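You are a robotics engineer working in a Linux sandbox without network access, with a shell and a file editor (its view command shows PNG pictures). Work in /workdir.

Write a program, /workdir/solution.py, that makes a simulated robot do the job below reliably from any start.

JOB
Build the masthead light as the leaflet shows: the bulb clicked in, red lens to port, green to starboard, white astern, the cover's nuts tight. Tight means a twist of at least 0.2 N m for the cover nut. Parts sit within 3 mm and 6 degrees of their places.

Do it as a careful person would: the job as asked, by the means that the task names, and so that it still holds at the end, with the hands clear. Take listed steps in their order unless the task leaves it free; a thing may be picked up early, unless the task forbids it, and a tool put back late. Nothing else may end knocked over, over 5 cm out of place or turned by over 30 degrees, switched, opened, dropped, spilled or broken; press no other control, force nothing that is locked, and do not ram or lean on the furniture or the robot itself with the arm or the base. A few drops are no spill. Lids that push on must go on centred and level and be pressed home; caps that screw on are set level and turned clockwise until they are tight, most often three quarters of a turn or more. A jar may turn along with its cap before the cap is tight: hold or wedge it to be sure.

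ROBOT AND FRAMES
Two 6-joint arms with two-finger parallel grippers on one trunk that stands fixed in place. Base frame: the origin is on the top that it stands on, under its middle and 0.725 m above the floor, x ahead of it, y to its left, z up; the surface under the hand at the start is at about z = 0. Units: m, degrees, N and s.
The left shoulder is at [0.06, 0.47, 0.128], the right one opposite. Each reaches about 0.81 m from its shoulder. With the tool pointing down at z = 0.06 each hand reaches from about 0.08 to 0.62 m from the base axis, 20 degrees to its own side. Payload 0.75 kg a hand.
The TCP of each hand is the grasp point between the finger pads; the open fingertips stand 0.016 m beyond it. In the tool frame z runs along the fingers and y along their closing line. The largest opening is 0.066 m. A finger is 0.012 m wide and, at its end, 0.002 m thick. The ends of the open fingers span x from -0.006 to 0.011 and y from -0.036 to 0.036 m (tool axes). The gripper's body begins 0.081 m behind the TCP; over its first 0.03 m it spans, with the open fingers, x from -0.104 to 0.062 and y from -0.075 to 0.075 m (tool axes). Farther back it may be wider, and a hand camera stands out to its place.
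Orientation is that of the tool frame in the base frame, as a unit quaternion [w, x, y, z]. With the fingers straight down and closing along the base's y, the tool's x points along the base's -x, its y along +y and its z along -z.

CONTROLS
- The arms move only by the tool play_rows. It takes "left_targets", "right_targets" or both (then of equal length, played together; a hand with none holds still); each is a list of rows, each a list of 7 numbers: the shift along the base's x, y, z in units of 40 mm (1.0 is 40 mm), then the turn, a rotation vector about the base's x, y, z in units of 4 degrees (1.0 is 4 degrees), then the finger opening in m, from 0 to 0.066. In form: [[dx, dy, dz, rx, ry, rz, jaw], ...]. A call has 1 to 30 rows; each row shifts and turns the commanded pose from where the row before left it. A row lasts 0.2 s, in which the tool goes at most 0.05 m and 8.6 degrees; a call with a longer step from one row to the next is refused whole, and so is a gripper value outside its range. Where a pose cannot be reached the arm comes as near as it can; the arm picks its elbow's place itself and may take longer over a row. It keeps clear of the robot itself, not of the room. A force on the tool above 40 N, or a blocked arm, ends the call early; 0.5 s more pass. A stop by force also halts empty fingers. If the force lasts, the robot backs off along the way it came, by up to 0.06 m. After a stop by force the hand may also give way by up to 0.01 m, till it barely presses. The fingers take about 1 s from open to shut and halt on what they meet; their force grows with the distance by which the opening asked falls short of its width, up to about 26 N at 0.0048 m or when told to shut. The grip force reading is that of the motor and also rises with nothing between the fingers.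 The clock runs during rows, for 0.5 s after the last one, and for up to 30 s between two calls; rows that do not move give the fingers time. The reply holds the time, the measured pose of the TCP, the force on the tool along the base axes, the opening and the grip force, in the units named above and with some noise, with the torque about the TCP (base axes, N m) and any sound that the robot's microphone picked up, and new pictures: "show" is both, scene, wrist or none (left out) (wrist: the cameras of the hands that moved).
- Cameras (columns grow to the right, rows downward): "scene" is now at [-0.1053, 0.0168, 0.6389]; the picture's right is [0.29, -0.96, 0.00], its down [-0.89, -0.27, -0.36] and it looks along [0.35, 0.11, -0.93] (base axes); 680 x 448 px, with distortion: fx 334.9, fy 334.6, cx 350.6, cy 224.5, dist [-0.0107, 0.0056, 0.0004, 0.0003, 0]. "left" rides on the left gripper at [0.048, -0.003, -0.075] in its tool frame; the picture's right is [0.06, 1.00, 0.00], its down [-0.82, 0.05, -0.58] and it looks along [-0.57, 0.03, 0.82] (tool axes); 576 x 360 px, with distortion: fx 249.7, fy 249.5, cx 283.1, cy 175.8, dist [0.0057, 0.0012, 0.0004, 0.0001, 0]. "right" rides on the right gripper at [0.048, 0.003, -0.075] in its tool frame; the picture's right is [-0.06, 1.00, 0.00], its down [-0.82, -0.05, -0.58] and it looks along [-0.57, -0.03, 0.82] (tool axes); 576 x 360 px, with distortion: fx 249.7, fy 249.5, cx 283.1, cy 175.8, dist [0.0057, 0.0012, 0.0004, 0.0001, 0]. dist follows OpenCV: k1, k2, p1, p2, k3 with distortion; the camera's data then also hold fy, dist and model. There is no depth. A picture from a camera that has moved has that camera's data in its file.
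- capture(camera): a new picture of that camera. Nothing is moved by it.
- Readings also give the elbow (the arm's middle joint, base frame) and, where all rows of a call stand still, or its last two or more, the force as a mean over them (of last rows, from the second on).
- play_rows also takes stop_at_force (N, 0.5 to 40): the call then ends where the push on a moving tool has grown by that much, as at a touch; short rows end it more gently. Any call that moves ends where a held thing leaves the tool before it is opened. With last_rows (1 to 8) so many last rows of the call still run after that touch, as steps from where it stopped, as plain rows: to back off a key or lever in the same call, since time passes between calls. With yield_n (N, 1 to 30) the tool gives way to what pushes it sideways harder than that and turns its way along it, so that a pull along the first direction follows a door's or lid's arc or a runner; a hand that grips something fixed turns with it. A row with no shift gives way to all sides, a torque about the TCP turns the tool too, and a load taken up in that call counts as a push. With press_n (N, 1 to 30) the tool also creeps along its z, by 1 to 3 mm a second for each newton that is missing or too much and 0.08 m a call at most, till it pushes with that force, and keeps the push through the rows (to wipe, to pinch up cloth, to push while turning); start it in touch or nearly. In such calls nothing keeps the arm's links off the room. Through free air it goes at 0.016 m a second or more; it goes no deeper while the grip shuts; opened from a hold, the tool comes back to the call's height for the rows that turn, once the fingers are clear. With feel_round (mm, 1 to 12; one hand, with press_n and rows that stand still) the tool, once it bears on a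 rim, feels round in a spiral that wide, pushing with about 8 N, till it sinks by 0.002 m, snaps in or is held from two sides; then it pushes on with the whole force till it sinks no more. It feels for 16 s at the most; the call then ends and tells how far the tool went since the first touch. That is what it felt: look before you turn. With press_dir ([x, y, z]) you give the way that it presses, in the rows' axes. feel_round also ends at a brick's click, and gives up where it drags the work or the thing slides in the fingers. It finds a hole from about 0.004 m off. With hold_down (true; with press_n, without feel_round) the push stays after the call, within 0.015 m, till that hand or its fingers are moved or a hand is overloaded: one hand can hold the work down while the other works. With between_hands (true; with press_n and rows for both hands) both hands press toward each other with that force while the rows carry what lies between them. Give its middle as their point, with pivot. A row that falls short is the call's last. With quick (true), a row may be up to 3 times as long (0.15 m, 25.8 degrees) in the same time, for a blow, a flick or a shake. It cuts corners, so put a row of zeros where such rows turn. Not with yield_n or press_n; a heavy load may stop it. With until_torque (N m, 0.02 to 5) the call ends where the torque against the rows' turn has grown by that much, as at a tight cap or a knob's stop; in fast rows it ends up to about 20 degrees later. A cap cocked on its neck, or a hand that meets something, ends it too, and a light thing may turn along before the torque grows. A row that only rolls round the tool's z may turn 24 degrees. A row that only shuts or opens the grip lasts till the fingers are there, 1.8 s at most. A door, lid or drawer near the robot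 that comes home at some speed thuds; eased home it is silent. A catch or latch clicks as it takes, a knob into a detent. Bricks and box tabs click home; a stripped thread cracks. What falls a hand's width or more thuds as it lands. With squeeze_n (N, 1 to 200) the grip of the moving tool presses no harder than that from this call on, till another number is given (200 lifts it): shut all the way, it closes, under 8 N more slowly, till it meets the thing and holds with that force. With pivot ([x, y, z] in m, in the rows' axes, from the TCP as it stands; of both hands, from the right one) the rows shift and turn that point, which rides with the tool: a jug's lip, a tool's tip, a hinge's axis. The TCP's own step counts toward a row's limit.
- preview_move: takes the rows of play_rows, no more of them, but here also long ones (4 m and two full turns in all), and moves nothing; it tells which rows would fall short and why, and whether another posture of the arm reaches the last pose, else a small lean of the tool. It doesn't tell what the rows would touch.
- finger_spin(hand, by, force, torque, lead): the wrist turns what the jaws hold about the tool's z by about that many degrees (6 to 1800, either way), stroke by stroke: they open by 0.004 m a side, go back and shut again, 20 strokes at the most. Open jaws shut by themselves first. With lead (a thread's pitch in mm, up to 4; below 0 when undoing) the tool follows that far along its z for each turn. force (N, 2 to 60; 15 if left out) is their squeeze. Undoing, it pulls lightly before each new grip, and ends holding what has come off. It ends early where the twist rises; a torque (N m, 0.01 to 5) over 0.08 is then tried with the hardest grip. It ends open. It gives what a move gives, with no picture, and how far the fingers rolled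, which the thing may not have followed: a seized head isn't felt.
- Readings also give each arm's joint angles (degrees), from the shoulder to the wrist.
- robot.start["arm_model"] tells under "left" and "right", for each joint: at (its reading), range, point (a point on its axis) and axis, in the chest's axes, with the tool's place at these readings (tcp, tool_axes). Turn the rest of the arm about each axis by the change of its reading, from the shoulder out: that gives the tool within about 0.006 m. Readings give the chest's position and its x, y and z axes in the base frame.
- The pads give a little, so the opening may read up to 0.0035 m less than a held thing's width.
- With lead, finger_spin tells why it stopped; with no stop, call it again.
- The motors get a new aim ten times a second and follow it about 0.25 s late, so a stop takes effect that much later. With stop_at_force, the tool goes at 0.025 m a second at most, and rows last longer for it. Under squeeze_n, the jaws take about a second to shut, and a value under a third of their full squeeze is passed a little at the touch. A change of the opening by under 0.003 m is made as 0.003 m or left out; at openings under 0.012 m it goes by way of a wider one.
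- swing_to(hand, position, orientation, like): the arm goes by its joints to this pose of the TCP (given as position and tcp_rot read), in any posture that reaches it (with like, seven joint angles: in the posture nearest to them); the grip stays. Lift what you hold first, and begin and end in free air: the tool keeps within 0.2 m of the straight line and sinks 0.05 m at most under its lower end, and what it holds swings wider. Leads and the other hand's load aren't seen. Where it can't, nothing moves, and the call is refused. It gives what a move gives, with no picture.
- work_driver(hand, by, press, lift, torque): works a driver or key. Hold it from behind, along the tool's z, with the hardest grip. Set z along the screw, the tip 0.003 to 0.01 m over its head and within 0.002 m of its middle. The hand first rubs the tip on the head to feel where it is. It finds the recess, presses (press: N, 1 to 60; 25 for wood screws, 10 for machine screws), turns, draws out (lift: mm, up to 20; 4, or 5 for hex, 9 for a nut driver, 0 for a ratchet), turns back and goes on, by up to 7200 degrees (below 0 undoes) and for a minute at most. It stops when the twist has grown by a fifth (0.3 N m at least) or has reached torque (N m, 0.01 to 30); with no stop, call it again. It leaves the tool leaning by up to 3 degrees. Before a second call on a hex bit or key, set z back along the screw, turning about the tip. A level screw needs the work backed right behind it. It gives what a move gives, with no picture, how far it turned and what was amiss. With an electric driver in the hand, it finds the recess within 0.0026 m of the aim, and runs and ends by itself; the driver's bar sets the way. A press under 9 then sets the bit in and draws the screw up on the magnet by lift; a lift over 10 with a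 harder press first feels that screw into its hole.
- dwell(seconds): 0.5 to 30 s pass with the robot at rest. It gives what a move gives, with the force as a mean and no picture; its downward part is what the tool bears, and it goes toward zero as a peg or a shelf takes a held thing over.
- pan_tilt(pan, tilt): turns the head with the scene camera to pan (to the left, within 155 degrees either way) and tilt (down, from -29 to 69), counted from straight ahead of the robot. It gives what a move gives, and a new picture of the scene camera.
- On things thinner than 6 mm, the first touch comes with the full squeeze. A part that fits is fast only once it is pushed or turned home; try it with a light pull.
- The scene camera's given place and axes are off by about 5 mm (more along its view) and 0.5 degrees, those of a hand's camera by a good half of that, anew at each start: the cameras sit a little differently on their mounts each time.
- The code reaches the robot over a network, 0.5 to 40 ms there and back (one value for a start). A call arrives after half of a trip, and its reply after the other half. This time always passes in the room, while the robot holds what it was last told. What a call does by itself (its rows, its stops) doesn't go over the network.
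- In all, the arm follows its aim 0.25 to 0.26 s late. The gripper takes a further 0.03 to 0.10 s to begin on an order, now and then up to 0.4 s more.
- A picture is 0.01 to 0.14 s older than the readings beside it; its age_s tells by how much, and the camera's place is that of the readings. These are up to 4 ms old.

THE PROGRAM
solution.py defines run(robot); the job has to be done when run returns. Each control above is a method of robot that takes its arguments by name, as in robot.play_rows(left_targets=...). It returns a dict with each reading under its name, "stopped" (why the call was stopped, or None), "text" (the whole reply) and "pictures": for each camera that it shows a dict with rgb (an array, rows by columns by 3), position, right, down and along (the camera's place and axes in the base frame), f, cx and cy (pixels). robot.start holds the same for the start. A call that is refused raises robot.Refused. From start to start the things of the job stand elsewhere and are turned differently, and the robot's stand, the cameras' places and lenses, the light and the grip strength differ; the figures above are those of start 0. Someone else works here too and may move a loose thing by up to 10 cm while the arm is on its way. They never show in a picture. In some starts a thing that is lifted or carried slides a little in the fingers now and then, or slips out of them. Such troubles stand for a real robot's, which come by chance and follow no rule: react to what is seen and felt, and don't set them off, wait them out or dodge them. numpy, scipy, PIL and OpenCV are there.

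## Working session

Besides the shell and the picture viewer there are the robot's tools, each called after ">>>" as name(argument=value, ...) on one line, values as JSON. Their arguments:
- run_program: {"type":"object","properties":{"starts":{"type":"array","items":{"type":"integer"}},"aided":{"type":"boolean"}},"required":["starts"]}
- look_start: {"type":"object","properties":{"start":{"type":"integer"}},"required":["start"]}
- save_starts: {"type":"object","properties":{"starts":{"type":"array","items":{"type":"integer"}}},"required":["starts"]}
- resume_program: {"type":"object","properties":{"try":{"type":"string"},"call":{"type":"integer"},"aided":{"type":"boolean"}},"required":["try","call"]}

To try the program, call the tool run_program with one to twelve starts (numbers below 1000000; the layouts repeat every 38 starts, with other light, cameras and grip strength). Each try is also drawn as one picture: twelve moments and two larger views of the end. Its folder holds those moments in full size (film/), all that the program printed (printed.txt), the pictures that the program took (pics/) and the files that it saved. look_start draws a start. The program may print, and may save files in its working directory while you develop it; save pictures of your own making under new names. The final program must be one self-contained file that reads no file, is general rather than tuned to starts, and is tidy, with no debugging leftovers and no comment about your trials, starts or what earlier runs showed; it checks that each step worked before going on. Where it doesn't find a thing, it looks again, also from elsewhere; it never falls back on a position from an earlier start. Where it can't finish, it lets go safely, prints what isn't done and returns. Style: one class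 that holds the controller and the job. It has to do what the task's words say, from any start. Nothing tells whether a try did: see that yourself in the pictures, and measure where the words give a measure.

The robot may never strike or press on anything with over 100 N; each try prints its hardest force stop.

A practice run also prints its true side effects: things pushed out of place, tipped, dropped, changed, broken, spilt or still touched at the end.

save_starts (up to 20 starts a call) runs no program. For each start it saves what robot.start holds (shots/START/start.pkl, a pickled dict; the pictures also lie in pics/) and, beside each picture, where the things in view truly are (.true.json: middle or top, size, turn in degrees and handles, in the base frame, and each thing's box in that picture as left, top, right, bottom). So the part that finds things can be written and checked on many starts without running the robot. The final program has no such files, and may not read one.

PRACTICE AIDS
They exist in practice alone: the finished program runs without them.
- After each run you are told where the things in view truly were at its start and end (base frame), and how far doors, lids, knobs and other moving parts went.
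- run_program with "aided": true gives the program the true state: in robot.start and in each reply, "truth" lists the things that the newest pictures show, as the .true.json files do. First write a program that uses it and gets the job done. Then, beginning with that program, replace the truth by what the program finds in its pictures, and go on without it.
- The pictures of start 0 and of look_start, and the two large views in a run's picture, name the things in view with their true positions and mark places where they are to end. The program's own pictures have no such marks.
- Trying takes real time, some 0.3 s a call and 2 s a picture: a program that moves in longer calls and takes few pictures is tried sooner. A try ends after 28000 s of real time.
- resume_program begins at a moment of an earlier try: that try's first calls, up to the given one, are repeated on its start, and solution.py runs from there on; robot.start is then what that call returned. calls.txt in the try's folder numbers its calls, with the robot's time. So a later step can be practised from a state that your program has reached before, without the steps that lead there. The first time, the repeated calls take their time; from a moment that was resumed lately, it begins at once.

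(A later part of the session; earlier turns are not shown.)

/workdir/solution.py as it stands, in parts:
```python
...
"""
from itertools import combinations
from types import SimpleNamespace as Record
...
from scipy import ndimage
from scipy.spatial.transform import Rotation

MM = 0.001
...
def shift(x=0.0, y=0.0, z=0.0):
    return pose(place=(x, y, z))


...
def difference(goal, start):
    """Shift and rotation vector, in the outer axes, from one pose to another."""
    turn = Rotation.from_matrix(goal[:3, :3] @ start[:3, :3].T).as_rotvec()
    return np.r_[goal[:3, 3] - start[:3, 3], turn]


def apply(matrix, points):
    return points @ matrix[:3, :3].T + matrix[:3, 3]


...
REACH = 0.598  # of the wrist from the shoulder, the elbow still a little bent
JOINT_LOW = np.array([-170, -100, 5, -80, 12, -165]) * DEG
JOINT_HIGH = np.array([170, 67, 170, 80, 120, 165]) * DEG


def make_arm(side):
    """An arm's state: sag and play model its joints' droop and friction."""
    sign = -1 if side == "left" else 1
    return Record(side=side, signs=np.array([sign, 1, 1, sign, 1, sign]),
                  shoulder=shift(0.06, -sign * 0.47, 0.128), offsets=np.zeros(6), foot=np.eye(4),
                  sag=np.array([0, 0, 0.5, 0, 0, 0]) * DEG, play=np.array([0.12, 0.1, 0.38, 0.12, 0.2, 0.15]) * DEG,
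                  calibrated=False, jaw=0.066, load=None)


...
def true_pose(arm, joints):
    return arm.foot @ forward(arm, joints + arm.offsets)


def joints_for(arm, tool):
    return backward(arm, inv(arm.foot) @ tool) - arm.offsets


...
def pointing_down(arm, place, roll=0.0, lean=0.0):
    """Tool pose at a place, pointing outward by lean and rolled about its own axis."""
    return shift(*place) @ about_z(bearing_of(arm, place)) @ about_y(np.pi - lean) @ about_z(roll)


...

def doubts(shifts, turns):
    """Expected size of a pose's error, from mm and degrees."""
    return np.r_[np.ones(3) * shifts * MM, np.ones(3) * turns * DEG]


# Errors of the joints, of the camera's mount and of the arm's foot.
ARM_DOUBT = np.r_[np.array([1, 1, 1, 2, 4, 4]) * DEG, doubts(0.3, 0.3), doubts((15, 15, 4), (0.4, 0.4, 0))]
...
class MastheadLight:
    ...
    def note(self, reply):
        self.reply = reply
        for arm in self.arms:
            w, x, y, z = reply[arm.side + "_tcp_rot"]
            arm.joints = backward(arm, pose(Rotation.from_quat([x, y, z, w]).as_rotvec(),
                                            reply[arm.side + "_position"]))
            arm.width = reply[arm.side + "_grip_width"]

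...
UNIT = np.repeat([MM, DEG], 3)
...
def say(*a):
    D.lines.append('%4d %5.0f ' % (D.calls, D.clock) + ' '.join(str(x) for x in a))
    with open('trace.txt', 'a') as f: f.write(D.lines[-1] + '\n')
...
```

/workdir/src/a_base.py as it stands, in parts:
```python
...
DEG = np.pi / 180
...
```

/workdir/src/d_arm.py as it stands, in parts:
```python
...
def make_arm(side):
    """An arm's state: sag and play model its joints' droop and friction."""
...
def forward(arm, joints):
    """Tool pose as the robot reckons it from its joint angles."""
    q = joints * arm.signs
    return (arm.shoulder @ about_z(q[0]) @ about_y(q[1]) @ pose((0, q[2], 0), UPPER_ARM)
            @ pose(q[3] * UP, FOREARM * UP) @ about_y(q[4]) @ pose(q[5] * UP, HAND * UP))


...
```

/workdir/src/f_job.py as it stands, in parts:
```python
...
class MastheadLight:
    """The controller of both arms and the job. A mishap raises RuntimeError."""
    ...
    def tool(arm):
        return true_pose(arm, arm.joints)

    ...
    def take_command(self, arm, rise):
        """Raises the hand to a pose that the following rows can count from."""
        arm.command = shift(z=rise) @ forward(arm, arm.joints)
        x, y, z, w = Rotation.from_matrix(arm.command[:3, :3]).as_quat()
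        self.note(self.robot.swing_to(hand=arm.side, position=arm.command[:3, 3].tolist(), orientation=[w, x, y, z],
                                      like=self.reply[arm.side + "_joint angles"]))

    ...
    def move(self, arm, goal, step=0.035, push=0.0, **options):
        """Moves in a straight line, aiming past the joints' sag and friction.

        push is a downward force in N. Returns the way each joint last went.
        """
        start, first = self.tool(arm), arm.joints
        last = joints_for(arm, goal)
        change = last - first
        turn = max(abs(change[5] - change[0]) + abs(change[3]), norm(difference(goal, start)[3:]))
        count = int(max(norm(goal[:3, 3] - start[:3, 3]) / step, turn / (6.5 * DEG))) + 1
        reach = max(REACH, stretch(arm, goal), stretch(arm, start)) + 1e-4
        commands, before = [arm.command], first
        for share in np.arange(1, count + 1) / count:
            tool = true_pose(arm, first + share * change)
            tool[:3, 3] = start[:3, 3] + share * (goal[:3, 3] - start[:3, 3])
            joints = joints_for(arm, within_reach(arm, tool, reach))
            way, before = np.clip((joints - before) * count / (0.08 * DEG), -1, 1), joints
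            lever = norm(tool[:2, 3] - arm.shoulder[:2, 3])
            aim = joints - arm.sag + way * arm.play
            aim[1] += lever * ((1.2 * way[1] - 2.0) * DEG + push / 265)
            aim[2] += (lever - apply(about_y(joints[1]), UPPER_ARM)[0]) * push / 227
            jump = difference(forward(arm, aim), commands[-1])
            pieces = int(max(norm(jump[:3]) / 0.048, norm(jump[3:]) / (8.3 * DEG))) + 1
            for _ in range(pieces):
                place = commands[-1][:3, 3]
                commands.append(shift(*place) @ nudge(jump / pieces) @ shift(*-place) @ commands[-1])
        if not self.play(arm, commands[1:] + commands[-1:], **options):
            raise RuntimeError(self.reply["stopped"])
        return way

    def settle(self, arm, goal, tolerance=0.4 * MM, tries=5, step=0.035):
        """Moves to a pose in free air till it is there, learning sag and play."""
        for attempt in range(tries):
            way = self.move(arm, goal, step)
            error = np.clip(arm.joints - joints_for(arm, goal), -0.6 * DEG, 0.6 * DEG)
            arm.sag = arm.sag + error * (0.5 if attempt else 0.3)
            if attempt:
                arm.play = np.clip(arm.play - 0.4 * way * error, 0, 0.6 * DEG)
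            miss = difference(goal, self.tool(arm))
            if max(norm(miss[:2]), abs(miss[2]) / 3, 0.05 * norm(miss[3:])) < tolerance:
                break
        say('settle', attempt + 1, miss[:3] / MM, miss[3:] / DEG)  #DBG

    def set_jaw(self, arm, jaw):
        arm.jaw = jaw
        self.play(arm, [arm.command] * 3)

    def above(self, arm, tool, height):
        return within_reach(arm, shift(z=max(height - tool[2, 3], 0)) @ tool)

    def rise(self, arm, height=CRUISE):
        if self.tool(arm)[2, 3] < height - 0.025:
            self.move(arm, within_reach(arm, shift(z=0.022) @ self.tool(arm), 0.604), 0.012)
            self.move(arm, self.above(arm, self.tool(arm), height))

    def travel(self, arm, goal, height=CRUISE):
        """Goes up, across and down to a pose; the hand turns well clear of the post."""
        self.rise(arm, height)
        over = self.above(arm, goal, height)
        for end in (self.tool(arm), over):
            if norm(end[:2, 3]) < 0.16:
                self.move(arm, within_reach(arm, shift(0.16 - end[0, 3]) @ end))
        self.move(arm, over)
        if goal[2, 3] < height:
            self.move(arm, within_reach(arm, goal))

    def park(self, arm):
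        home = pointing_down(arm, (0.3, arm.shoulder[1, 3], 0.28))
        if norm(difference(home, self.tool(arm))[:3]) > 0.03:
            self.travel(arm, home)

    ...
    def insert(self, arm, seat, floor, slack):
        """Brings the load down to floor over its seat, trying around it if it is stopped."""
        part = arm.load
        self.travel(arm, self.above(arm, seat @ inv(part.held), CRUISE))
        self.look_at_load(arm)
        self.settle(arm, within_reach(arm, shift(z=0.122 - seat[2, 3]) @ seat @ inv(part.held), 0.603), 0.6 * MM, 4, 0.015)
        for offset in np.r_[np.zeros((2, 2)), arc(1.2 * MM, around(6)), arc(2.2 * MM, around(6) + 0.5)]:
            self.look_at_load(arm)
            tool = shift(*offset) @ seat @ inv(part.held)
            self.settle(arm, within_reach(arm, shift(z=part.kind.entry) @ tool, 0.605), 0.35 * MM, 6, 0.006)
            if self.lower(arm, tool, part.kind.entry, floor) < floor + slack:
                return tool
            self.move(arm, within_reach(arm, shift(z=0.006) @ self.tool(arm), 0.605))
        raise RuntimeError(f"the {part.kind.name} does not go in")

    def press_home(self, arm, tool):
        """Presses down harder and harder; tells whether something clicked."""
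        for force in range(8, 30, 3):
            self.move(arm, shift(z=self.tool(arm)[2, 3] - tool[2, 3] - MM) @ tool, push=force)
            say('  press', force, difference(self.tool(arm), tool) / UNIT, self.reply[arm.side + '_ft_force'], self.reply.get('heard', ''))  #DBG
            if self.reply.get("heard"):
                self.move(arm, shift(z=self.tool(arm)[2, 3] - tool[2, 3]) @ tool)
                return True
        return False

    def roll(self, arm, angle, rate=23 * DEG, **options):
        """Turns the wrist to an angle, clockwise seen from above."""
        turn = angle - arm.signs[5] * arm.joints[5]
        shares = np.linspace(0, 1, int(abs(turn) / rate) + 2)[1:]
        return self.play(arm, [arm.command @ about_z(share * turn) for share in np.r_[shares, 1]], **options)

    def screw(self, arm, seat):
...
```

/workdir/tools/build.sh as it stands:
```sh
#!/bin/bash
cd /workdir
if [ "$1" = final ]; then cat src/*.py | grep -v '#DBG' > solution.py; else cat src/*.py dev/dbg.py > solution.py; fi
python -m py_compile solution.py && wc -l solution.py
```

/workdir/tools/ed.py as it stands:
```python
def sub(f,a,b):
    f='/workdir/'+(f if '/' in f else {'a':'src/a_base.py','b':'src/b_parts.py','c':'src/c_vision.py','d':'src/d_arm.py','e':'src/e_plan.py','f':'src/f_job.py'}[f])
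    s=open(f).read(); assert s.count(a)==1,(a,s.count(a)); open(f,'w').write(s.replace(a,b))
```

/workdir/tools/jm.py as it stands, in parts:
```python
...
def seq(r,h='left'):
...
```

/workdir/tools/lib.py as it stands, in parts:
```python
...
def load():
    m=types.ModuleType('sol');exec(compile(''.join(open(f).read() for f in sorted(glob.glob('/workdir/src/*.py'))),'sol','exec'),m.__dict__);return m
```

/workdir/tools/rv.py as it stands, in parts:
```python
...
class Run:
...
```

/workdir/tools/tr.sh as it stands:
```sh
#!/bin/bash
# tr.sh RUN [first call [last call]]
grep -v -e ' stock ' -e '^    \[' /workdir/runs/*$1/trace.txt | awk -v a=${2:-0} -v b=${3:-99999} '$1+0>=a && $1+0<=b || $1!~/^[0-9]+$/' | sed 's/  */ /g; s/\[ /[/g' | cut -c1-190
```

```bash
cd /workdir; tools/tr.sh 014_start0 | sed 's/\[[^]]*\] e//' | cut -d' ' -f4- 
```

```text
still  [0.01 0.18 0.25 0.17 0.26 -0.21]
still  [0.05 0.21 0.25 0.07 0.28 -0.17]
still  [0.04 0.19 0.29 0.07 0.26 -0.17]
still  [0.05 0.23 0.29 0.07 0.22 -0.16]
j0  [-0.07 0.31 0.26 0.12 0.27 -0.19]
j0  [-0.16 0.3 0.3 0.12 0.24 -0.18]
j0  [-0.26 0.3 0.31 0.12 0.23 -0.18]
j0  [-0.28 0.34 0.29 0.12 0.21 -0.2 ]
j0  [-0.22 0.44 0.25 0.07 0.3 -0.03]
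j0  [-0.2 0.43 0.3 0.12 0.12 -0.02]
j0  [-0.11 0.44 0.28 0.12 0.13 -0.03]
j0  [0. 0.47 0.24 0.12 0.13 -0.17]
j0  [0.11 0.44 0.33 0.07 -0.03 -0.31]
j0  [0.23 0.42 0.42 -0.03 -0.05 0.02]
j0  [0.21 0.6 0.13 -0.08 0.22 0.11]
j0  [0.3 0.58 0.17 -0.08 0.19 0.1 ]
j0  [0.22 0.55 0.22 -0.08 0.17 0.07]
j0  [0.28 0.54 0.24 -0.08 0.17 0.03]
j0  [0.12 0.6 0.16 0.07 0.23 0.02]
j0  [0.03 0.56 0.27 0.07 0.17 -0.02]
j0  [-0.24 0.58 0.22 0.07 0.2 -0.04]
j1  [-0.13 0.32 0.36 -0.03 -0.14 -0.03]
j1  [-0.14 0.06 0.42 -0.03 -0.19 -0.04]
j1  [-0.07 0.27 0.4 -0.13 -0.06 0.04]
j1  [-0.08 0.01 0.44 -0.13 -0.09 0.04]
j1  [-0.11 0.48 0.35 -0.08 0.15 -0.05]
j1  [-0.11 0.23 0.37 -0.08 0.13 -0.05]
j1  [-0.1 0.5 0.36 -0.08 0.12 -0.04]
j1  [-0.08 0.76 0.35 -0.13 0.28 -0.02]
j1  [-0.1 0.96 0.44 -0.08 0.08 -0.05]
j1  [-0.08 1.29 0.3 -0.13 0.29 -0.02]
j1  [-0.16 1.51 0.34 0.08 0.17 -0.12]
j1  [-0.13 1.78 0.28 0.03 0.38 -0.09]
j1  [-0.08 1.78 0.46 -0.03 0.08 0.02]
j1  [-0.09 2. 0.36 -0.03 0.21 0.02]
j1  [-0.11 1.82 0.41 0.02 0.19 -0.01]
j1  [-0.09 1.68 0.48 -0.03 0.14 0.01]
j1  [-0.13 0.63 0.5 0.07 -0.13 -0.04]
j2  [-0.1 0.69 0.23 0.02 -0.02 0.1 ]
j2  [-0.04 0.68 0.29 -0.03 0.09 0.16]
j2  [-0.1 0.6 0.27 0.02 0.05 0.11]
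j2  [-0.05 0.72 0.4 -0.02 -0.04 0.15]
j2  [-0.02 0.63 0.56 0.03 -0.26 0.18]
j2  [-0.06 0.68 0.39 0.03 0.12 0.14]
j2  [-0.05 0.68 0.63 0.03 0.12 0.16]
j2  [-0.05 0.71 0.82 0.03 0.15 0.15]
j2  [-0.02 0.75 0.55 0.03 0.39 0.18]
j2  [-0.04 0.71 0.62 0.03 0.35 0.17]
j2  [0. 0.73 0.41 -0.02 0.42 0.21]
j2  [-0.01 0.7 0.63 0.03 0.33 0.19]
j2  [-0. 0.75 0.55 0.02 0.36 0.2 ]
j2  [-0.03 0.72 0.5 0.07 0.28 0.16]
j2  [-0.04 0.75 0.69 0.07 0.31 0.16]
j2  [-0.07 0.75 0.92 0.12 0.18 0.12]
j2  [-0.04 0.76 0.3 0.07 -0.07 -0.1 ]
j5  [-0.04 0.73 0.36 0.07 -0.1 -0.2 ]
j5  [-0.04 0.73 0.36 0.07 -0.1 -0.3 ]
j5  [-0.04 0.7 0.43 0.07 -0.13 -0.4 ]
j5  [-0.04 0.7 0.43 0.07 -0.13 -0.09]
j5  [-0.04 0.7 0.43 0.07 -0.13 -0.19]
j5  [-0.04 0.7 0.43 0.07 -0.13 -0.29]
j5  [-0.04 0.7 0.43 0.07 -0.13 -0.19]
j5  [-0.04 0.71 0.44 0.07 -0.15 -0.09]
j5  [-0.04 0.71 0.44 0.07 -0.15 0.01]
j5  [-0.05 0.69 0.47 0.07 -0.16 0.1 ]
j5  [-0.05 0.69 0.47 0.07 -0.16 0.05]
j5  [-0.05 0.69 0.47 0.07 -0.16 0.15]
j5  [-0. 0.73 0.43 -0.03 -0.11 0.3 ]
j5  [-0.01 0.71 0.45 -0.03 -0.12 0.4 ]
j5  [0. 0.7 0.47 -0.03 -0.12 0.25]
j5  [0. 0.7 0.47 -0.03 -0.12 0.35]
j5  [0. 0.7 0.47 -0.03 -0.12 -0.05]
big  [-0.04 0.3 0.67 0.07 0.54 0.05]
still  [-0.06 0.26 0.71 0.12 0.39 0.03]
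big  [0.05 0.24 0.87 0.08 0.4 0.15]
still  [0.05 0.3 0.77 0.08 0.44 0.14]
big  [-0.12 0.24 0.95 -0.03 0.37 -0.02]
still  [-0.12 0.34 0.75 -0.03 0.46 -0.02]
big  [-0.07 1.63 0.33 -0.19 -0.19 -0.62]
still  [-0.12 1.54 0.43 -0.09 -0.25 -0.68]
big  [0.16 1.85 0.1 -0.44 -0.18 0.04]
still  [0.11 1.75 0.27 -0.38 -0.15 -0.02]
big  [0.17 1.67 0.5 -0.44 -0.4 -0.1 ]
still  [0.18 1.52 0.67 -0.44 -0.42 0.01]
slow  [-0.02 0.3 1.01 0.43 0.14 0.15]
slow  [0.06 0.44 0.7 0.13 0.47 0.26]
slow  [0.14 0.27 0.8 0.18 0.4 0.33]
slow  [-0.17 1.74 0.21 0.07 -0.19 -0.38]
slow  [0.05 1.82 0.05 -0.49 -0.2 -0.11]
slow  [-0.11 1.77 0.08 -0.24 -0.19 -0.4 ]
dither  [0.08 1.24 0.22 -0.08 0.26 0.04]
dither  [0.06 1.08 0.4 -0.03 0.09 0.11]
dither  [0.05 1.26 0.48 -0.13 -0.12 0.27]
dither  [-0.07 0.92 0.6 -0.03 0.04 -0.02]
dither  [-0.04 1.39 0.36 0.08 0.02 0.15]
dither  [0.05 1.2 0.23 -0.08 0.29 0.16]
cpu 0.793766027
```

```bash
cd /workdir; python - <<'E'
import sys;sys.path.insert(0,'/workdir/tools')
from jm import *
a=make_arm('left')
for nm in ('013_start0',):
  r=Run(nm);print(nm)
  for e in seq(r):
    d=(e.q-e.c)/DEG
    if abs(d[0])*e.lever>.3 or d[2]<-.75: print(e.call,e.rows,'q',(e.q/DEG).round(),'dq',((e.q-e.q0)/DEG).clip(-9,9)[:3].round(1),'e',d.round(1),e.f,e.z,e.w,r.log[e.call-1][2]['text'].split('head pan')[-1][20:120].split('truth')[0].strip())
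E
```

```text
013_start0
162 12 q [ 58.  27.  76.   1.  82. -90.] dq [0.1 1.8 9. ] e [ 0.2  0.7 -0.8 -0.1  0.9  0.1] [0.8, -0.9, 3.0] 0.1055 0.0032 
204 12 q [ 64.  13.  95.   0.  74. 148.] dq [0.9 1.7 7.3] e [ 1.6 -0.5 -1.8  0.3  0.2 -0.6] [-0.6, -9.8, 18.7] 0.1203 0.0061 
205 4 q [ 63.  13.  96.   0.  75. 149.] dq [-0.4  0.3  1. ] e [ 1.3 -0.4 -0.9  0.4  0.3 -0.1] [-3.6, 0.1, 13.9] 0.113 0.0043 
206 3 q [ 62.  13.  96.  -0.  75. 149.] dq [-0.8  0.3  0.7] e [ 1.  -0.5 -0.4  0.6  0.7  0.2] [-3.3, 2.7, 14.0] 0.1077 0.0036 
209 2 q [ 63.  13.  96.  -0.  74. 149.] dq [-0.1 -0.3 -0.1] e [ 0.9  2.   0.1  0.5 -0.1  0.3] [1.3, -7.3, -4.7] 0.1085 0.0036 
210 3 q [ 63.  14.  96.  -0.  74. 149.] dq [0.1 0.7 0.8] e [ 0.8  0.3 -0.1  0.4 -0.1  0.6] [-3.6, 1.5, 0.5] 0.0998 0.0036 
211 2 q [ 63.  14.  97.   0.  73. 149.] dq [-0.2 -0.5  0.2] e [ 1.   1.8 -0.3  0.3  0.4  0.4] [4.6, -12.1, -0.9] 0.1019 0.0036 
213 2 q [ 63.  14.  97.  -0.  72. 149.] dq [-0.  -0.4  0.7] e [ 1.   1.5 -0.2  0.6  0.1  0.5] [3.7, -11.5, 0.3] 0.0963 0.0036 
275 18 q [ 79.  45.  28.   0. 106.   2.] dq [ 9.  9. -9.] e [ 0.   2.1 -2.6  0.   1.8  0.4] [-3.3, 17.2, -6.5] 0.1862 0.0454 
278 3 q [79. 45. 53. -0. 85. -4.] dq [0.1 0.  5.6] e [-0.1  2.7 -1.1 -0.2  1.   0.3] [4.2, -19.2, 0.2] 0.0537 0.0454 
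279 2 q [79. 45. 53. -0. 85. -4.] dq [ 0.  -0.1  0.1] e [-0.1  2.8 -1.2 -0.3  1.   0.4] [1.9, -10.0, -2.2] 0.0538 0.0454 
282 7 q [78. 47. 56.  0. 82. -4.] dq [-0.8  2.3  1.3] e [ 0.3  0.8 -1.4 -0.2  1.3  0.4] [0.9, -4.7, 12.0] 0.0247 0.0454 
283 3 q [79. 47. 56. -0. 81. -4.] dq [ 0.7 -0.2  0.3] e [ 0.1  3.  -1.1 -0.   0.8  0.2] [1.9, -9.3, -4.1] 0.0251 0.0454 
284 2 q [79. 46. 56.  0. 81. -4.] dq [-0.5 -0.4  0.4] e [ 0.2  2.7 -0.9 -0.2  0.6  0.2] [4.9, -19.8, -1.1] 0.0267 0.0454 
287 2 q [79. 47. 56.  0. 81. -4.] dq [-0. -0. -0.] e [ 0.3  2.9 -1.1 -0.3  0.7 -0. ] [0.7, -9.2, -3.1] 0.0251 0.0454 
288 3 q [79. 47. 56.  0. 81. -3.] dq [-0.  -0.  -0.1] e [ 0.3  2.9 -1.2 -0.2  0.8  0.2] [3.0, -16.6, 0.2] 0.0255 0.0227 
290 6 q [ 79.  44.  30.   1. 105.  -4.] dq [-0.3 -1.9 -9. ] e [ 0.1  2.1 -2.2  0.   1.3 -0. ] [-3.7, 18.9, -7.4] 0.187 0.0227 
319 17 q [68. 44. 30.  1. 99.  6.] dq [ 9.  9. -9.] e [-0.1  1.4 -1.  -0.1  0.8  0.3] [-5.8, 14.1, -5.8] 0.1895 0.0378 
322 3 q [68. 53. 39.  0. 92.  5.] dq [-0.2 -0.2  8. ] e [ 0.1  0.9 -1.   0.   0.7 -0. ] [1.9, -3.3, 2.3] 0.0531 0.0378 
323 2 q [68. 53. 39.  0. 92.  6.] dq [ 0.1 -0.2  0.3] e [-0.1  2.7 -0.8 -0.1  0.7  0.1] [8.2, -19.6, 0.0] 0.0531 0.0378 
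325 7 q [68. 54. 43.  0. 87.  6.] dq [0.1 1.  3.4] e [ 0.   1.2 -1.7 -0.   1.2  0.2] [1.0, -2.7, 4.2] 0.0258 0.0378 
326 2 q [68. 54. 43.  0. 87.  6.] dq [-0.  -0.   0.4] e [ 0.1  3.1 -1.3 -0.1  1.   0.1] [0.2, -1.9, -4.7] 0.0238 0.0378 
327 2 q [68. 54. 43.  0. 87.  6.] dq [-0.  -0.1  0. ] e [-0.   3.1 -1.4  0.1  1.   0.1] [1.8, -2.9, -4.8] 0.0242 0.0378 
328 2 q [68. 54. 43.  0. 87.  6.] dq [ 0.  -0.1  0. ] e [-0.1  3.4 -1.7  0.1  1.2  0.1] [2.1, -4.5, -4.0] 0.0247 0.0378 
329 3 q [68. 54. 43.  0. 87.  6.] dq [ 0.  -0.  -0.1] e [-0.1  3.4 -1.8 -0.1  1.3  0.2] [4.1, -8.4, 0.6] 0.0252 0.0238 
331 6 q [ 68.  43.  29.   0. 100.   6.] dq [-0.3 -9.  -9. ] e [-0.   3.6 -2.3 -0.2  1.5  0.1] [0.3, 0.7, -5.6] 0.198 0.0238 
345 3 q [ 53.  21.  79.   1.  84. 145.] dq [0.  0.3 0.4] e [ 0.1  0.7 -0.8  0.   0.8  0. ] [0.1, -0.6, 3.4] 0.1397 0.0238 
356 2 q [ 53.  21.  79.   0.  84. 146.] dq [-0.2 -0.2  0.4] e [ 0.1  2.4 -0.9 -0.   0.7 -0. ] [7.4, -10.8, 2.5] 0.1354 0.0338 
363 2 q [ 53.  21.  79.   0.  84. 146.] dq [-0.1  0.  -0. ] e [ 0.2  2.5 -0.9  0.   1.  -0. ] [5.2, -7.1, -2.2] 0.1334 0.0338 
364 2 q [ 53.  21.  79.   0.  84. 146.] dq [-0.  -0.3  0.2] e [ 0.1  2.3 -0.8  0.1  0.8 -0.4] [8.4, -11.1, 1.9] 0.1349 0.0338 
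392 2 q [ 53.  21.  79.   0.  83. 146.] dq [ 0.2  0.3 -0. ] e [-0.   0.8 -0.9  0.1  0.7  0.1] [0.2, -0.3, 2.1] 0.1337 0.0346 
399 7 q [54. 22. 78. -1. 85.  0.] dq [ 0.4  0.6 -1.2] e [ 0.4  0.7 -1.3 -0.8  1.9  0.7] [-6.6, 9.6, -2.9] 0.1331 0.0342 
400 2 q [54. 21. 78. -1. 85. -3.] dq [ 0.  -0.5 -0.1] e [ 0.7  2.1 -1.9 -1.2  2.3  1.5] [5.8, -7.6, 0.1] 0.1374 0.0342 
401 2 q [54. 21. 78. -1. 85. -3.] dq [-0.1  0.1 -0.2] e [ 0.7  2.3 -2.3 -1.3  2.5  1.5] [6.2, -9.6, 0.3] 0.1377 0.0342 
402 2 q [53. 21. 78. -0. 84. -4.] dq [-0.3 -0.1  0.4] e [ 0.6  2.4 -2.4 -1.4  2.7  1.2] [8.8, -11.2, 1.6] 0.1363 0.0342 
403 2 q [54. 21. 79.  0. 84. -4.] dq [ 0.3 -0.3  0.5] e [ 0.3  2.2 -2.2 -1.3  2.5  0.8] [7.8, -10.9, 1.3] 0.1356 0.0342 
513 8 q [63. 23. 77. -1. 86.  0.] dq [ 0.4  0.8 -1.5] e [ 0.4  0.9 -1.5 -0.8  2.5  1.8] [-3.6, 7.3, -1.5] 0.1329 0.0342 
514 2 q [62. 22. 77. -1. 86. -2.] dq [-0.2 -0.3 -0.1] e [ 0.5  2.6 -2.  -1.1  2.9  2.4] [1.7, -3.7, -4.4] 0.1359 0.0342 
515 2 q [62. 22. 77. -0. 85. -3.] dq [-0.1 -0.4  0.1] e [ 0.5  2.4 -2.1 -0.8  2.7  2. ] [4.9, -8.9, -0.2] 0.1384 0.0342 
516 2 q [62. 22. 77. -0. 85. -2.] dq [ 0.  -0.2  0.2] e [ 0.6  2.5 -2.5 -1.   3.   2.6] [4.9, -12.0, 0.9] 0.1388 0.0342 
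517 2 q [62. 21. 78.  0. 84. -3.] dq [-0.3 -0.2  0.4] e [ 0.5  2.4 -2.3 -1.   2.8  2.3] [6.4, -12.0, 1.3] 0.1381 0.0342 
621 8 q [57.  9. 97. -1. 79.  1.] dq [ 0.5  0.7 -0.9] e [ 0.5  0.7 -0.9 -0.9  1.9  2.4] [-3.1, 4.9, -3.1] 0.1327 0.0346 
622 2 q [57.  9. 96. -0. 79. -2.] dq [-0.2 -0.1 -0.1] e [ 0.5  2.  -1.  -0.8  2.1  2.9] [0.4, -1.3, -5.1] 0.1339 0.0346 
623 2 q [57.  9. 96. -0. 79. -2.] dq [-0.  -0.4 -0. ] e [ 0.6  1.8 -1.1 -0.9  2.   2.6] [1.9, -3.7, -3.1] 0.1362 0.0346 
624 2 q [57.  9. 97.  0. 78. -3.] dq [-0.4 -0.1  0. ] e [ 0.5  1.9 -1.6 -0.7  2.   2.6] [5.3, -8.7, 1.4] 0.1364 0.0346 
625 2 q [57.  9. 97. -0. 78. -3.] dq [ 0.2 -0.1  0.2] e [ 0.2  1.9 -1.7 -0.5  2.1  2.7] [6.2, -9.5, 1.0] 0.1361 0.0346 
```

```bash
cd /workdir; python - <<'E'
import sys;sys.path.insert(0,'tools')
from ed import sub
sub('a','from itertools import combinations','from itertools import combinations, product')
sub('a','from scipy.spatial.transform','from scipy.spatial import ConvexHull\nfrom scipy.spatial.transform')
sub('a','''def apply(matrix''','''def doubts(shifts, turns):
    """Expected size of a pose's error, from mm and degrees."""
    return np.r_[np.ones(3) * shifts * MM, np.ones(3) * turns * DEG]


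def apply(matrix''')
sub('d','''def doubts(shifts, turns):
    """Expected size of a pose's error, from mm and degrees."""
    return np.r_[np.ones(3) * shifts * MM, np.ones(3) * turns * DEG]


''','')
sub('d','''165]) * DEG


def make_arm''','''165]) * DEG
SAG = np.array([0, 0, 0.4, 0, 0.1, 0]) * DEG
PLAY = np.array([0.12, 0.1, 0.25, 0.12, 0.2, 0.15]) * DEG
TOLERANCE = doubts((0.3, 0.3, 1.2), (0.5, 0.5, 0.4))


def make_arm''')
sub('d','''    """An arm's state: sag and play model its joints' droop and friction."""
''','')
sub('d','''                  sag=np.array([0, 0, 0.5, 0, 0, 0]) * DEG, play=np.array([0.12, 0.1, 0.38, 0.12, 0.2, 0.15]) * DEG,
                  calibrated''','''                  sag=SAG, calibrated''')
sub('d','''    return tool


# ----''','''    return tool


def correction(arm, goal):
    """A step toward a goal close by. Joints move in jerks, so it uses as few as will do."""
    tip = arm.load.held if arm.load else shift(z=0.01)
    now = true_pose(arm, arm.joints) @ tip
    miss = difference(goal @ tip, now) / TOLERANCE
    slopes = np.array([difference(true_pose(arm, arm.joints + step) @ tip, now) / TOLERANCE
                       for step in 1e-4 * np.eye(6)]).T / 1e-4
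    jerk = np.sum(slopes ** 2, 0)
    options = []
    for used in np.array(list(product((0, 1), repeat=6))):
        active = slopes * used
        step = np.linalg.solve(active.T @ active + np.diag(0.003 * jerk), active.T @ miss)
        options.append((np.sum((miss - slopes @ step) ** 2) + jerk @ (used * (0.07 * DEG) ** 2 + 0.003 * step ** 2), step))
    return min(options, key=lambda option: option[0])[1], abs(miss).max()


# ----''')
s=open('src/f_job.py').read()
a=s.index('    def settle(');b=s.index('    def set_jaw')
s=s[:a]+'''    def trim(self, arm, goal, push=0.0):
        """Makes one small step toward a goal; returns by how much the joints missed it."""
        joints = arm.joints + correction(arm, goal)[0]
        self.move(arm, true_pose(arm, joints), push=push)
        return arm.joints - joints

    def settle(self, arm, goal, slack=1.3, step=0.035):
        """Moves to a pose in free air, learning the joints' sag on the way.

        Tells whether it came within slack times the tolerance.
        """
        self.move(arm, goal, step)
        error = arm.joints - joints_for(arm, goal)
        for attempt in range(9):
            arm.sag = np.clip(arm.sag + error * max(0.7 - 0.15 * attempt, 0.35), SAG - SAG_RANGE, SAG + SAG_RANGE)
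            step, miss = correction(arm, goal)
            if miss < slack or not step.any():
                break
            error = self.trim(arm, goal)
        say('settle', attempt, difference(goal, self.tool(arm)) / UNIT, 'sag', arm.sag / DEG)  #DBG
        return miss < 4 * slack

'''+s[b:]
open('src/f_job.py','w').write(s)
sub('d','PLAY = ','SAG_RANGE = np.array([0.7, 1.5, 2.5, 0.7, 1.5, 0.7]) * DEG\nPLAY = ')
sub('f','way * arm.play','way * PLAY')
sub('f',' Returns the way each joint last went.','')
sub('f','        return way\n','')
sub('f','''        self.rise(arm, height)
        over''','''        self.rise(arm, height)
        arm.sag = SAG
        over''')
E
cat > dev/x2.py <<'E'

def experiment(self):
    arm=self.arms[0]
    self.take_command(arm,0.005); self.park(arm)
    for p,r in (((.33,.1),0),((.37,.05),-140),((.24,.15),140),((.2,.3),60),((.15,-.06),0),((.4,.12),-60),((.28,.1),-150),((.3,.45),0)):
        g=pointing_down(arm,(*p,0.15),r*DEG)
        self.travel(arm,self.above(arm,g,.19))
        self.settle(arm,g,step=.015)
        for k in range(1,4):
            self.trim(arm,shift(z=-.003*k)@g);say('   low',difference(self.tool(arm),g)/UNIT)
MastheadLight.run=experiment
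E
tools/build.sh; cat dev/x2.py >> solution.py
```

```text
1200 solution.py
```

>>> run_program(starts=[2], aided=true)

```text
start 2: the program ran to its end; ended at 120 s after 95 calls; force stops 0; side effects: none; picture: runs/015_start2/film.png
truly, at the start (base frame, m): red lens middle [0.406, 0.222, 0.025], turned -125.0 degrees; green lens middle [0.31, 0.424, 0.025], turned -20.0 degrees; white lens middle [0.171, 0.27, 0.025], turned 157.0 degrees; light cover middle [0.43, -0.157, 0.01], turned 30.0 degrees; led bulb middle [0.145, 0.027, 0.022], turned -95.0 degrees; cover nut middle [0.131, -0.161, 0.012], turned -81.0 degrees; cover nut middle [0.14, 0.098, 0.012], turned 169.0 degrees; cover nut middle [0.444, -0.023, 0.012], turned 121.0 degrees; bulb block middle [0.378, 0.37, 0.007], turned -90.0 degrees; liner cup middle [0.248, -0.47, 0.033], turned -90.0 degrees; catch pot middle [0.328, -0.63, 0.043], turned -90.0 degrees; leaflet middle [0.574, 0.183, 0.133], turned -90.0 degrees; leaflet middle [0.595, -0.67, 0.133], turned -90.0 degrees
truly, at the end (base frame, m): red lens middle [0.406, 0.222, 0.025], turned -125.0 degrees; green lens middle [0.31, 0.424, 0.025], turned -20.0 degrees; white lens middle [0.171, 0.27, 0.025], turned 157.0 degrees; light cover middle [0.43, -0.157, 0.01], turned 30.0 degrees; led bulb middle [0.145, 0.027, 0.022], turned -95.0 degrees; cover nut middle [0.131, -0.161, 0.012], turned -81.0 degrees; cover nut middle [0.14, 0.098, 0.012], turned 169.0 degrees; cover nut middle [0.444, -0.023, 0.012], turned 121.0 degrees; bulb block middle [0.378, 0.37, 0.007], turned -90.0 degrees; liner cup middle [0.248, -0.47, 0.033], turned -90.0 degrees; catch pot middle [0.328, -0.63, 0.043],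 turned -90.0 degrees; leaflet middle [0.574, 0.183, 0.133], turned -90.0 degrees; leaflet middle [0.595, -0.67, 0.133], turned -90.0 degrees
```

```bash
cd /workdir; tools/tr.sh 015_start2 | cut -d' ' -f4- 
```

```text
settle 8 [-0. -0.1 0.2 0.1 -0.05 0.02] sag [-0.03 0.15 0.33 0.12 0.07 -0.05]
low [0.5 -0.5 -1. -0.21 -0.15 -0.02]
low [0.1 0.2 -5.2 0.36 0.2 -0.02]
low [0.4 -0.3 -10. 0.05 0.1 -0.02]
settle 1 [-0.3 0.1 0.7 0.17 0.16 0.08] sag [-0.01 0.15 0.61 -0.03 -0.15 -0.05]
low [-0.3 1.1 -4.7 0.08 0.08 0.49]
low [0.1 0.2 -5. -0.08 -0.08 0.25]
low [0.4 0. -7.9 -0.08 -0.08 0.17]
settle 0 [0.1 -0.1 0.4 0.29 0.3 0.09] sag [0.05 -0.18 0.68 -0.09 -0.28 0.01]
low [-0.1 0.1 -3.4 0.11 -0.02 -0.09]
low [0.4 -0.6 -6.8 0.38 0.16 0.14]
low [0.4 -0.1 -9.6 0.27 0.18 -0.34]
settle 8 [0.2 0.3 0.8 -0.13 0.19 0.09] sag [-0.06 -0.27 0.88 -0.09 -0.21 -0.13]
low [-0. -0.6 -3.2 0.57 -0.02 0. ]
low [0.8 -1.7 -4.4 0.13 -0.19 0. ]
low [0.7 -0.5 -8.4 0.1 -0.35 0. ]
settle 1 [-0. -0.1 0.5 0.21 0.42 -0.18] sag [0.1 -0.12 1.14 0.05 -0.31 0.11]
low [-0.2 0.5 -2.6 -0.21 -0.42 -0.14]
low [0. -0.2 -4.9 -0.21 -0.42 -0.23]
low [-0.2 0.9 -11.7 0.28 -0.38 0.02]
settle 8 [0.1 -0.3 -1.1 0.34 0.04 -0.08] sag [-0.09 -0.36 1.6 0.02 -0.56 -0.06]
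low [0.7 -0.3 -2.7 -0.26 0.2 0.08]
low [0.3 -0.8 -5.4 -0.04 0.34 -0.03]
low [1. -1.2 -6.7 -0.26 0.2 -0.03]
settle 7 [-0.2 -0.1 0.2 0.24 -0.08 -0.24] sag [-0.02 -0.34 1.54 0.06 -0.69 -0.03]
low [-0.1 0.2 -2.9 0.24 0.41 0.24]
low [0.8 -1.1 -3.2 -0.24 0.08 -0.33]
low [0.8 -1.6 -6.2 -0.24 0.08 -0.09]
settle 2 [0. 0.2 0.6 0.12 0.11 0.17] sag [-0.26 0.07 0.51 -0.05 -0.27 -0.23]
low [-0.3 0.1 -2. -0.1 0.23 -0.17]
low [0.3 -0.4 -5.9 -0.11 0.12 -0.17]
low [0.8 0.6 -8. -0.11 0. -0.05]
cpu 1.456364622
```

```bash
cd /workdir; cat > dev/x3.py <<'E'

def experiment(self):
    arm=self.arms[0]
    self.take_command(arm,0.005); self.park(arm)
    def rows(rs):
        self.note(self.robot.play_rows(left_targets=[[*map(float,r),.066] for r in rs]))
    def ref():
        u=np.array([0,.25,0,0,0,1.])
        rows([u,u,-u,-u/2,-u/4,-u/4,0*u,0*u]); return self.tool(arm)
    a=ref()
    for i in range(3): b=ref();say('none',difference(b,a)/UNIT);a=b
    for mm,deg in ((.15,.015),(-.3,-.03),(.45,.07),(-.6,-.13)):
        u=np.array([0,mm/40,0,0,0,deg/4])
        rows([u]*30);b=ref();say('one call',30*mm,30*deg,difference(b,a)/UNIT);a=b
        for i in range(20): rows([u])
        b=ref();say('20 calls',20*mm,20*deg,difference(b,a)/UNIT);a=b
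MastheadLight.run=experiment
E
tools/build.sh; cat dev/x3.py >> solution.py
```

```text
1200 solution.py
```

>>> run_program(starts=[2], aided=true)

```text
start 2: the program ran to its end; ended at 111 s after 98 calls; force stops 0; side effects: none; picture: runs/016_start2/film.png
truly, at the start (base frame, m): red lens middle [0.406, 0.222, 0.025], turned -125.0 degrees; green lens middle [0.31, 0.424, 0.025], turned -20.0 degrees; white lens middle [0.171, 0.27, 0.025], turned 157.0 degrees; light cover middle [0.43, -0.157, 0.01], turned 30.0 degrees; led bulb middle [0.145, 0.027, 0.022], turned -95.0 degrees; cover nut middle [0.131, -0.161, 0.012], turned -81.0 degrees; cover nut middle [0.14, 0.098, 0.012], turned 169.0 degrees; cover nut middle [0.444, -0.023, 0.012], turned 121.0 degrees; bulb block middle [0.378, 0.37, 0.007], turned -90.0 degrees; liner cup middle [0.248, -0.47, 0.033], turned -90.0 degrees; catch pot middle [0.328, -0.63, 0.043], turned -90.0 degrees; leaflet middle [0.574, 0.183, 0.133], turned -90.0 degrees; leaflet middle [0.595, -0.67, 0.133], turned -90.0 degrees
truly, at the end (base frame, m): red lens middle [0.406, 0.222, 0.025], turned -125.0 degrees; green lens middle [0.31, 0.424, 0.025], turned -20.0 degrees; white lens middle [0.171, 0.27, 0.025], turned 157.0 degrees; light cover middle [0.43, -0.157, 0.01], turned 30.0 degrees; led bulb middle [0.145, 0.027, 0.022], turned -95.0 degrees; cover nut middle [0.131, -0.161, 0.012], turned -81.0 degrees; cover nut middle [0.14, 0.098, 0.012], turned 169.0 degrees; cover nut middle [0.444, -0.023, 0.012], turned 121.0 degrees; bulb block middle [0.378, 0.37, 0.007], turned -90.0 degrees; liner cup middle [0.248, -0.47, 0.033], turned -90.0 degrees; catch pot middle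 [0.328, -0.63, 0.043], turned -90.0 degrees; leaflet middle [0.595, -0.67, 0.133], turned -90.0 degrees; leaflet middle [0.574, 0.183, 0.133], turned -90.0 degrees
```

```bash
cd /workdir; tools/tr.sh 016_start2 | cut -d' ' -f4- 
```

```text
none [0. 1.6 -0.2 0.11 0. 0. ]
none [-0.1 -0.3 -0.1 -0. 0. -0. ]
none [-0.8 -0.4 0. -0. 0.23 -0.11]
one call 4.5 0.44999999999999996 [-0. 2.5 0.1 -0. -0.11 0.57]
20 calls 3.0 0.3 [-0.5 2.1 -0.2 0.11 0. 0.11]
one call -9.0 -0.8999999999999999 [-0.2 -8.7 -0.1 -0.23 -0. -0.92]
20 calls -6.0 -0.6 [0.5 -7. 0.4 0.12 -0.12 -0.69]
one call 13.5 2.1 [-0.1 13.2 0.3 -0.12 0. 1.95]
20 calls 9.0 1.4000000000000001 [0. 8.2 -0.1 -0.01 0. 1.6 ]
one call -18.0 -3.9000000000000004 [-0.4 -18.9 0. 0.13 0.11 -3.9 ]
20 calls -12.0 -2.6 [-0. -11.6 0.6 -0.11 0. -2.52]
cpu 0.580677098
```

```bash
cd /workdir; python - <<'E'
import sys;sys.path.insert(0,'/workdir/tools')
from jm import *
a=make_arm('left')
r=Run('016_start2');s=seq(r)
print(np.array([difference(forward(a,e.q),forward(a,e.c))[1]/MM for e in s]).round(1))
print(np.array([e.f[1] for e in s]).round(0))
r=Run('011_start0')
for e in seq(r):
    if e.z>.26: print(e.call,(difference(forward(a,e.q),forward(a,e.c))/UNIT).round(1),end='; ')
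E
```

```text
[-0.8 -0.5  1.1  0.8  0.4 -2.6 -1.6 -1.7 -1.9 -2.  -2.2 -2.3 -2.5 -2.6 -2.7 -2.8 -3.  -3.1 -3.3 -3.3 -3.4 -3.5 -3.7 -3.8 -4.  -4.  -3.1 -2.5 -1.7 -2.2 -1.9 -2.7 -2.4 -2.8 -2.5 -2.2 -2.4 -2.1 -2.6
 -2.4 -2.1 -1.8 -2.2 -2.5 -2.2 -2.6 -2.3 -2.5 -2.6 -2.3 -3.2 -4.5 -3.5 -3.9 -4.4 -4.6 -5.1 -5.2 -5.7 -4.8 -5.2 -5.6 -5.9 -6.3 -5.5 -5.9 -5.5 -6.  -6.5 -6.9 -5.9 -6.3 -5.8 -4.3 -4.8 -5.2 -4.6 -4.7
 -4.1 -4.3 -4.3 -4.2 -5.4 -5.4 -5.8 -5.3 -5.3 -4.7 -4.6 -4.5 -4.7 -4.9 -5.2 -4.7 -4.1 -5.1 -4.8]
[-0.  1. -0.  1.  0. -2.  1. -0.  1.  1.  1. -0.  0. -0. -1. -1. -0.  0. -0. -0. -0. -1. -0. -1. -1.  0. -1.  1. -0.  0.  1.  0.  1.  1.  0.  1.  0.  0.  0.  0.  1.  1.  2.  1.  0.  0.  1.  1.  0.
 -0.  0. -1.  1.  0. -1. -1. -1. -0. -1. -1.  0. -0. -0. -1. -1.  0. -1. -1. -0.  0.  0.  0. -0.  1.  0.  0. -0.  0.  1.  0.  1.  0.  1. -0. -0.  0.  0.  1.  1.  0.  1.  1. -0.  1.  0.  2.  0.]
2 [-1.8  0.2 -0.1  0.2  0.4  0.2]; 8 [-1.8  0.1 -1.2  0.2  0.5  0.2]; 34 [-1.5  0.1 -2.7  0.2  0.9 -0.2]; 35 [-1.4  0.3 -3.   0.2  1.  -0.3]; 90 [109.9   3.   46.6   0.2  -1.9   3.8]; 92 [399.  258.  149.   -6.4   5.1 -49.9]; 93 [406.1 247.  244.6  -6.2   4.3 -50. ]; 95 [197.5 -38.1  43.9   1.1   0.   10. ]; 97 [196.8 -37.5  42.    1.1   0.3   9.6]; 98 [153.5 270.4 105.    0.4  -1.9  53.8]; 100 [153.5 270.4 105.5   0.3  -2.   53.8]; 101 [197.  379.2 107.8  -0.5  -3.   66.5]; 103 [196.7 379.3 108.1  -0.6  -3.2  66.5]; 104 [355.1 341.6 101.5  -0.3  -2.2  83.5]; 106 [355.1 341.8 101.8  -0.4  -2.3  83.6]; 107 [205.2  -9.2  84.5   1.   -0.9  16. ]; 109 [205.2  -9.1  84.5   1.   -0.9  16.1]; 110 [33.4 62.  90.5  0.8 -0.6 22.1]; 112 [33.3 62.1 90.3  0.8 -0.6 22.1]; 113 [390.  215.8  94.1  -1.   -3.5  84.4]; 115 [207.  -28.1  44.7   1.1  -2.5  12.6]; 146 [207.8 -27.4  47.8   1.   -3.2  12.7]; 150 [209.4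 -28.   45.9   0.9  -3.2  13.2]; 155 [415.9 288.4 148.2   1.7  -6.6 154. ]; 156 [222.7 173.9 138.5   1.4  -1.4  84.3]; 159 [201.   17.2  43.    4.9  -0.9  22.7]; 161 [204.4  17.3  39.8   5.   -1.2  22.7]; 162 [157.5 326.6 102.7   4.4  -3.8  68.5]; 164 [157.4 326.5 102.8   4.4  -3.8  68.5]; 165 [201.8 431.5 106.8   3.4  -5.9  80.5]; 167 [201.4 432.3 105.5   3.7  -5.6  80.6]; 168 [360.3 390.6  97.6   3.   -6.7  97.9]; 170 [360.3 390.6  98.1   3.   -6.8  97.9]; 171 [209.   49.4  80.    5.   -1.2  31.9]; 173 [209.4  49.6  80.7   5.   -1.3  31.9]; 174 [ 36.7 115.4  88.2   4.6  -1.5  36.7]; 176 [ 36.6 115.5  88.2   4.6  -1.5  36.7]; 177 [393.8 271.6  89.8   2.6  -6.3  98.8]; 179 [209.7  26.3  43.5   5.2  -3.2  27.3]; 183 [212.1  27.3  45.2   5.1  -3.8  27.6]; 187 [213.9  27.5  43.6   5.2  -4.1  28. ]; 192 [437.2 332.2 144.5  -1.8   2.2 -21.3]; 193 [437.8 321.8 242.5  -1.8   2.5 -21.5]; 195 [216.1  28.2  42.4   5.3  -4.2  28.6]; 197 [215.1  28.3  42.6   5.3  -4.4  28.6]; 198 [168.9 338.  102.4   3.4  -6.7  72.8]; 200 [168.9 338.  101.4   3.5  -6.3  72.8]; 201 [211.9 444.  104.5   2.5  -8.1  85.2]; 203 [211.9 444.1 104.7   2.5  -8.2  85.2]; 204 [372.  402.9  99.8   0.8  -9.5 102.5]; 206 [372.  402.9  99.5   0.8  -9.5 102.6]; 207 [221.6  60.8  79.4   5.   -3.8  36. ]; 209 [221.6  60.9  79.6   5.   -3.9  36. ]; 210 [ 47.3 126.9  84.8   4.7  -3.5  40.8]; 212 [ 47.2 127.3  87.4   4.6  -3.8  41.2]; 213 [405.4 283.4  89.3   1.1  -8.9 104.5]; 215 [221.9  39.4  41.3   5.3  -5.6  32.1]; 219 [222.9  44.1  42.7   5.   -6.1  33.4]; 223 [227.9  44.4  33.4   5.3  -5.4  33.7]; 227 [225.5  44.5  41.4   5.   -6.5  34. ]; 230 [429.3 335.  141.1  -1.1   0.4 -26.9]; 231 [430.4 325.  241.6  -1.    0.1 -27.1]; 233 [227.2  44.5  42.6   4.8  -7.1  34. ]; 235 [227.   46.2  41.4   5.4  -6.9  34.1]; 236 [181.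  347.5 101.3   2.4 -10.3  77.1]; 238 [181.  347.6 101.1   2.4 -10.3  77.1]; 239 [222.5 455.2 103.7   1.4 -10.8  89.5]; 241 [222.7 455.5 105.3   1.1 -11.   89.5]; 242 [380.8 413.2  97.8  -0.4 -11.6 106.4]; 244 [380.9 413.3  97.6  -0.4 -11.6 106.4]; 245 [230.6  71.   79.7   4.8  -6.3  40.4]; 247 [230.7  71.1  79.7   4.8  -6.4  40.5]; 248 [ 57.2 137.9  84.3   4.4  -6.2  45.3]; 250 [ 57.1 138.   84.7   4.4  -6.2  45.3]; 251 [414.2 293.   87.5  -0.3 -10.9 107.9]; 253 [230.4  52.8  39.9   5.2  -7.6  36.3]; 257 [231.6  53.5  37.7   5.2  -7.5  36.6]; 261 [234.   53.9  33.3   5.4  -7.3  36.9]; 266 [405.2 343.7 129.9  -0.9 -13.2 164.7]; 267 [408.4 344.4 125.7  -0.8 -13.7 165.2]; 268 [195.9 192.3 112.9   0.7  -4.6  84.2]; 271 [185.  118.4  62.7   9.4  -5.4  52.8]; 273 [186.9 118.3  61.4   9.   -5.7  52.9]; 274 [146.2 425.  115.8   7.   -9.6  98.4]; 276 [146.1 425.  116.    7.   -9.6  98.4]; 277 [186.3 534.4 120.7   6.1 -10.9 110.8]; 279 [186.3 534.5 120.8   6.1 -10.9 110.8]; 280 [290.8 433.4 100.1   4.1  -9.5 110.7]; 281 [285.1 434.4 106.7   3.4 -13.1 111.1]; 283 [187.3 144.3  58.4   9.9  -5.1  58.8]; 285 [191.2 144.8  54.7   9.8  -5.5  58.9]; 286 [146.  446.6 114.4   7.8 -11.1 102. ]; 288 [145.9 446.6 114.5   8.  -11.2 102. ]; 289 [187.5 555.3 118.5   6.9 -12.6 114.4]; 290 [187.4 555.3 117.3   7.2 -12.4 114.4]; 292 [187.3 555.4 117.5   7.2 -12.4 114.4]; 293 [290.2 451.2  95.8   4.9 -10.4 113.9]; 294 [283.6 451.4 106.4   4.  -15.  114.4]; 296 [283.1 451.1 103.2   4.8 -14.  114. ]; 297 [190.1 187.4  94.9  10.8  -6.3  68.4]; 299 [192.9 188.5  93.4  10.8  -6.8  68.4]; 300 [ 15.9 255.3 115.5  11.3  -8.9  73. ]; 302 [ 16.1 255.2 113.5  11.4  -8.4  72.8]; 303 [373.4 409.7 107.8   5.6 -16.4 136. ]; 305 [190.4 169.4  58.4  11.6  -8.   64.9]; 309 [193.9 171.1  49.6  11.8  -7.1  65.2]; 313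 [193.9 172.1  53.2  11.8  -8.   66.1]; 318 [414.9 469.5 158.7   4.6  -2.   15.7]; 319 [393.6 438.9 245.8   5.1  -2.2  15.5]; 320 [393.  440.8 244.4   4.9  -2.4  15.7]; 322 [194.6 175.9  53.2  12.1  -8.6  67.2]; 
```

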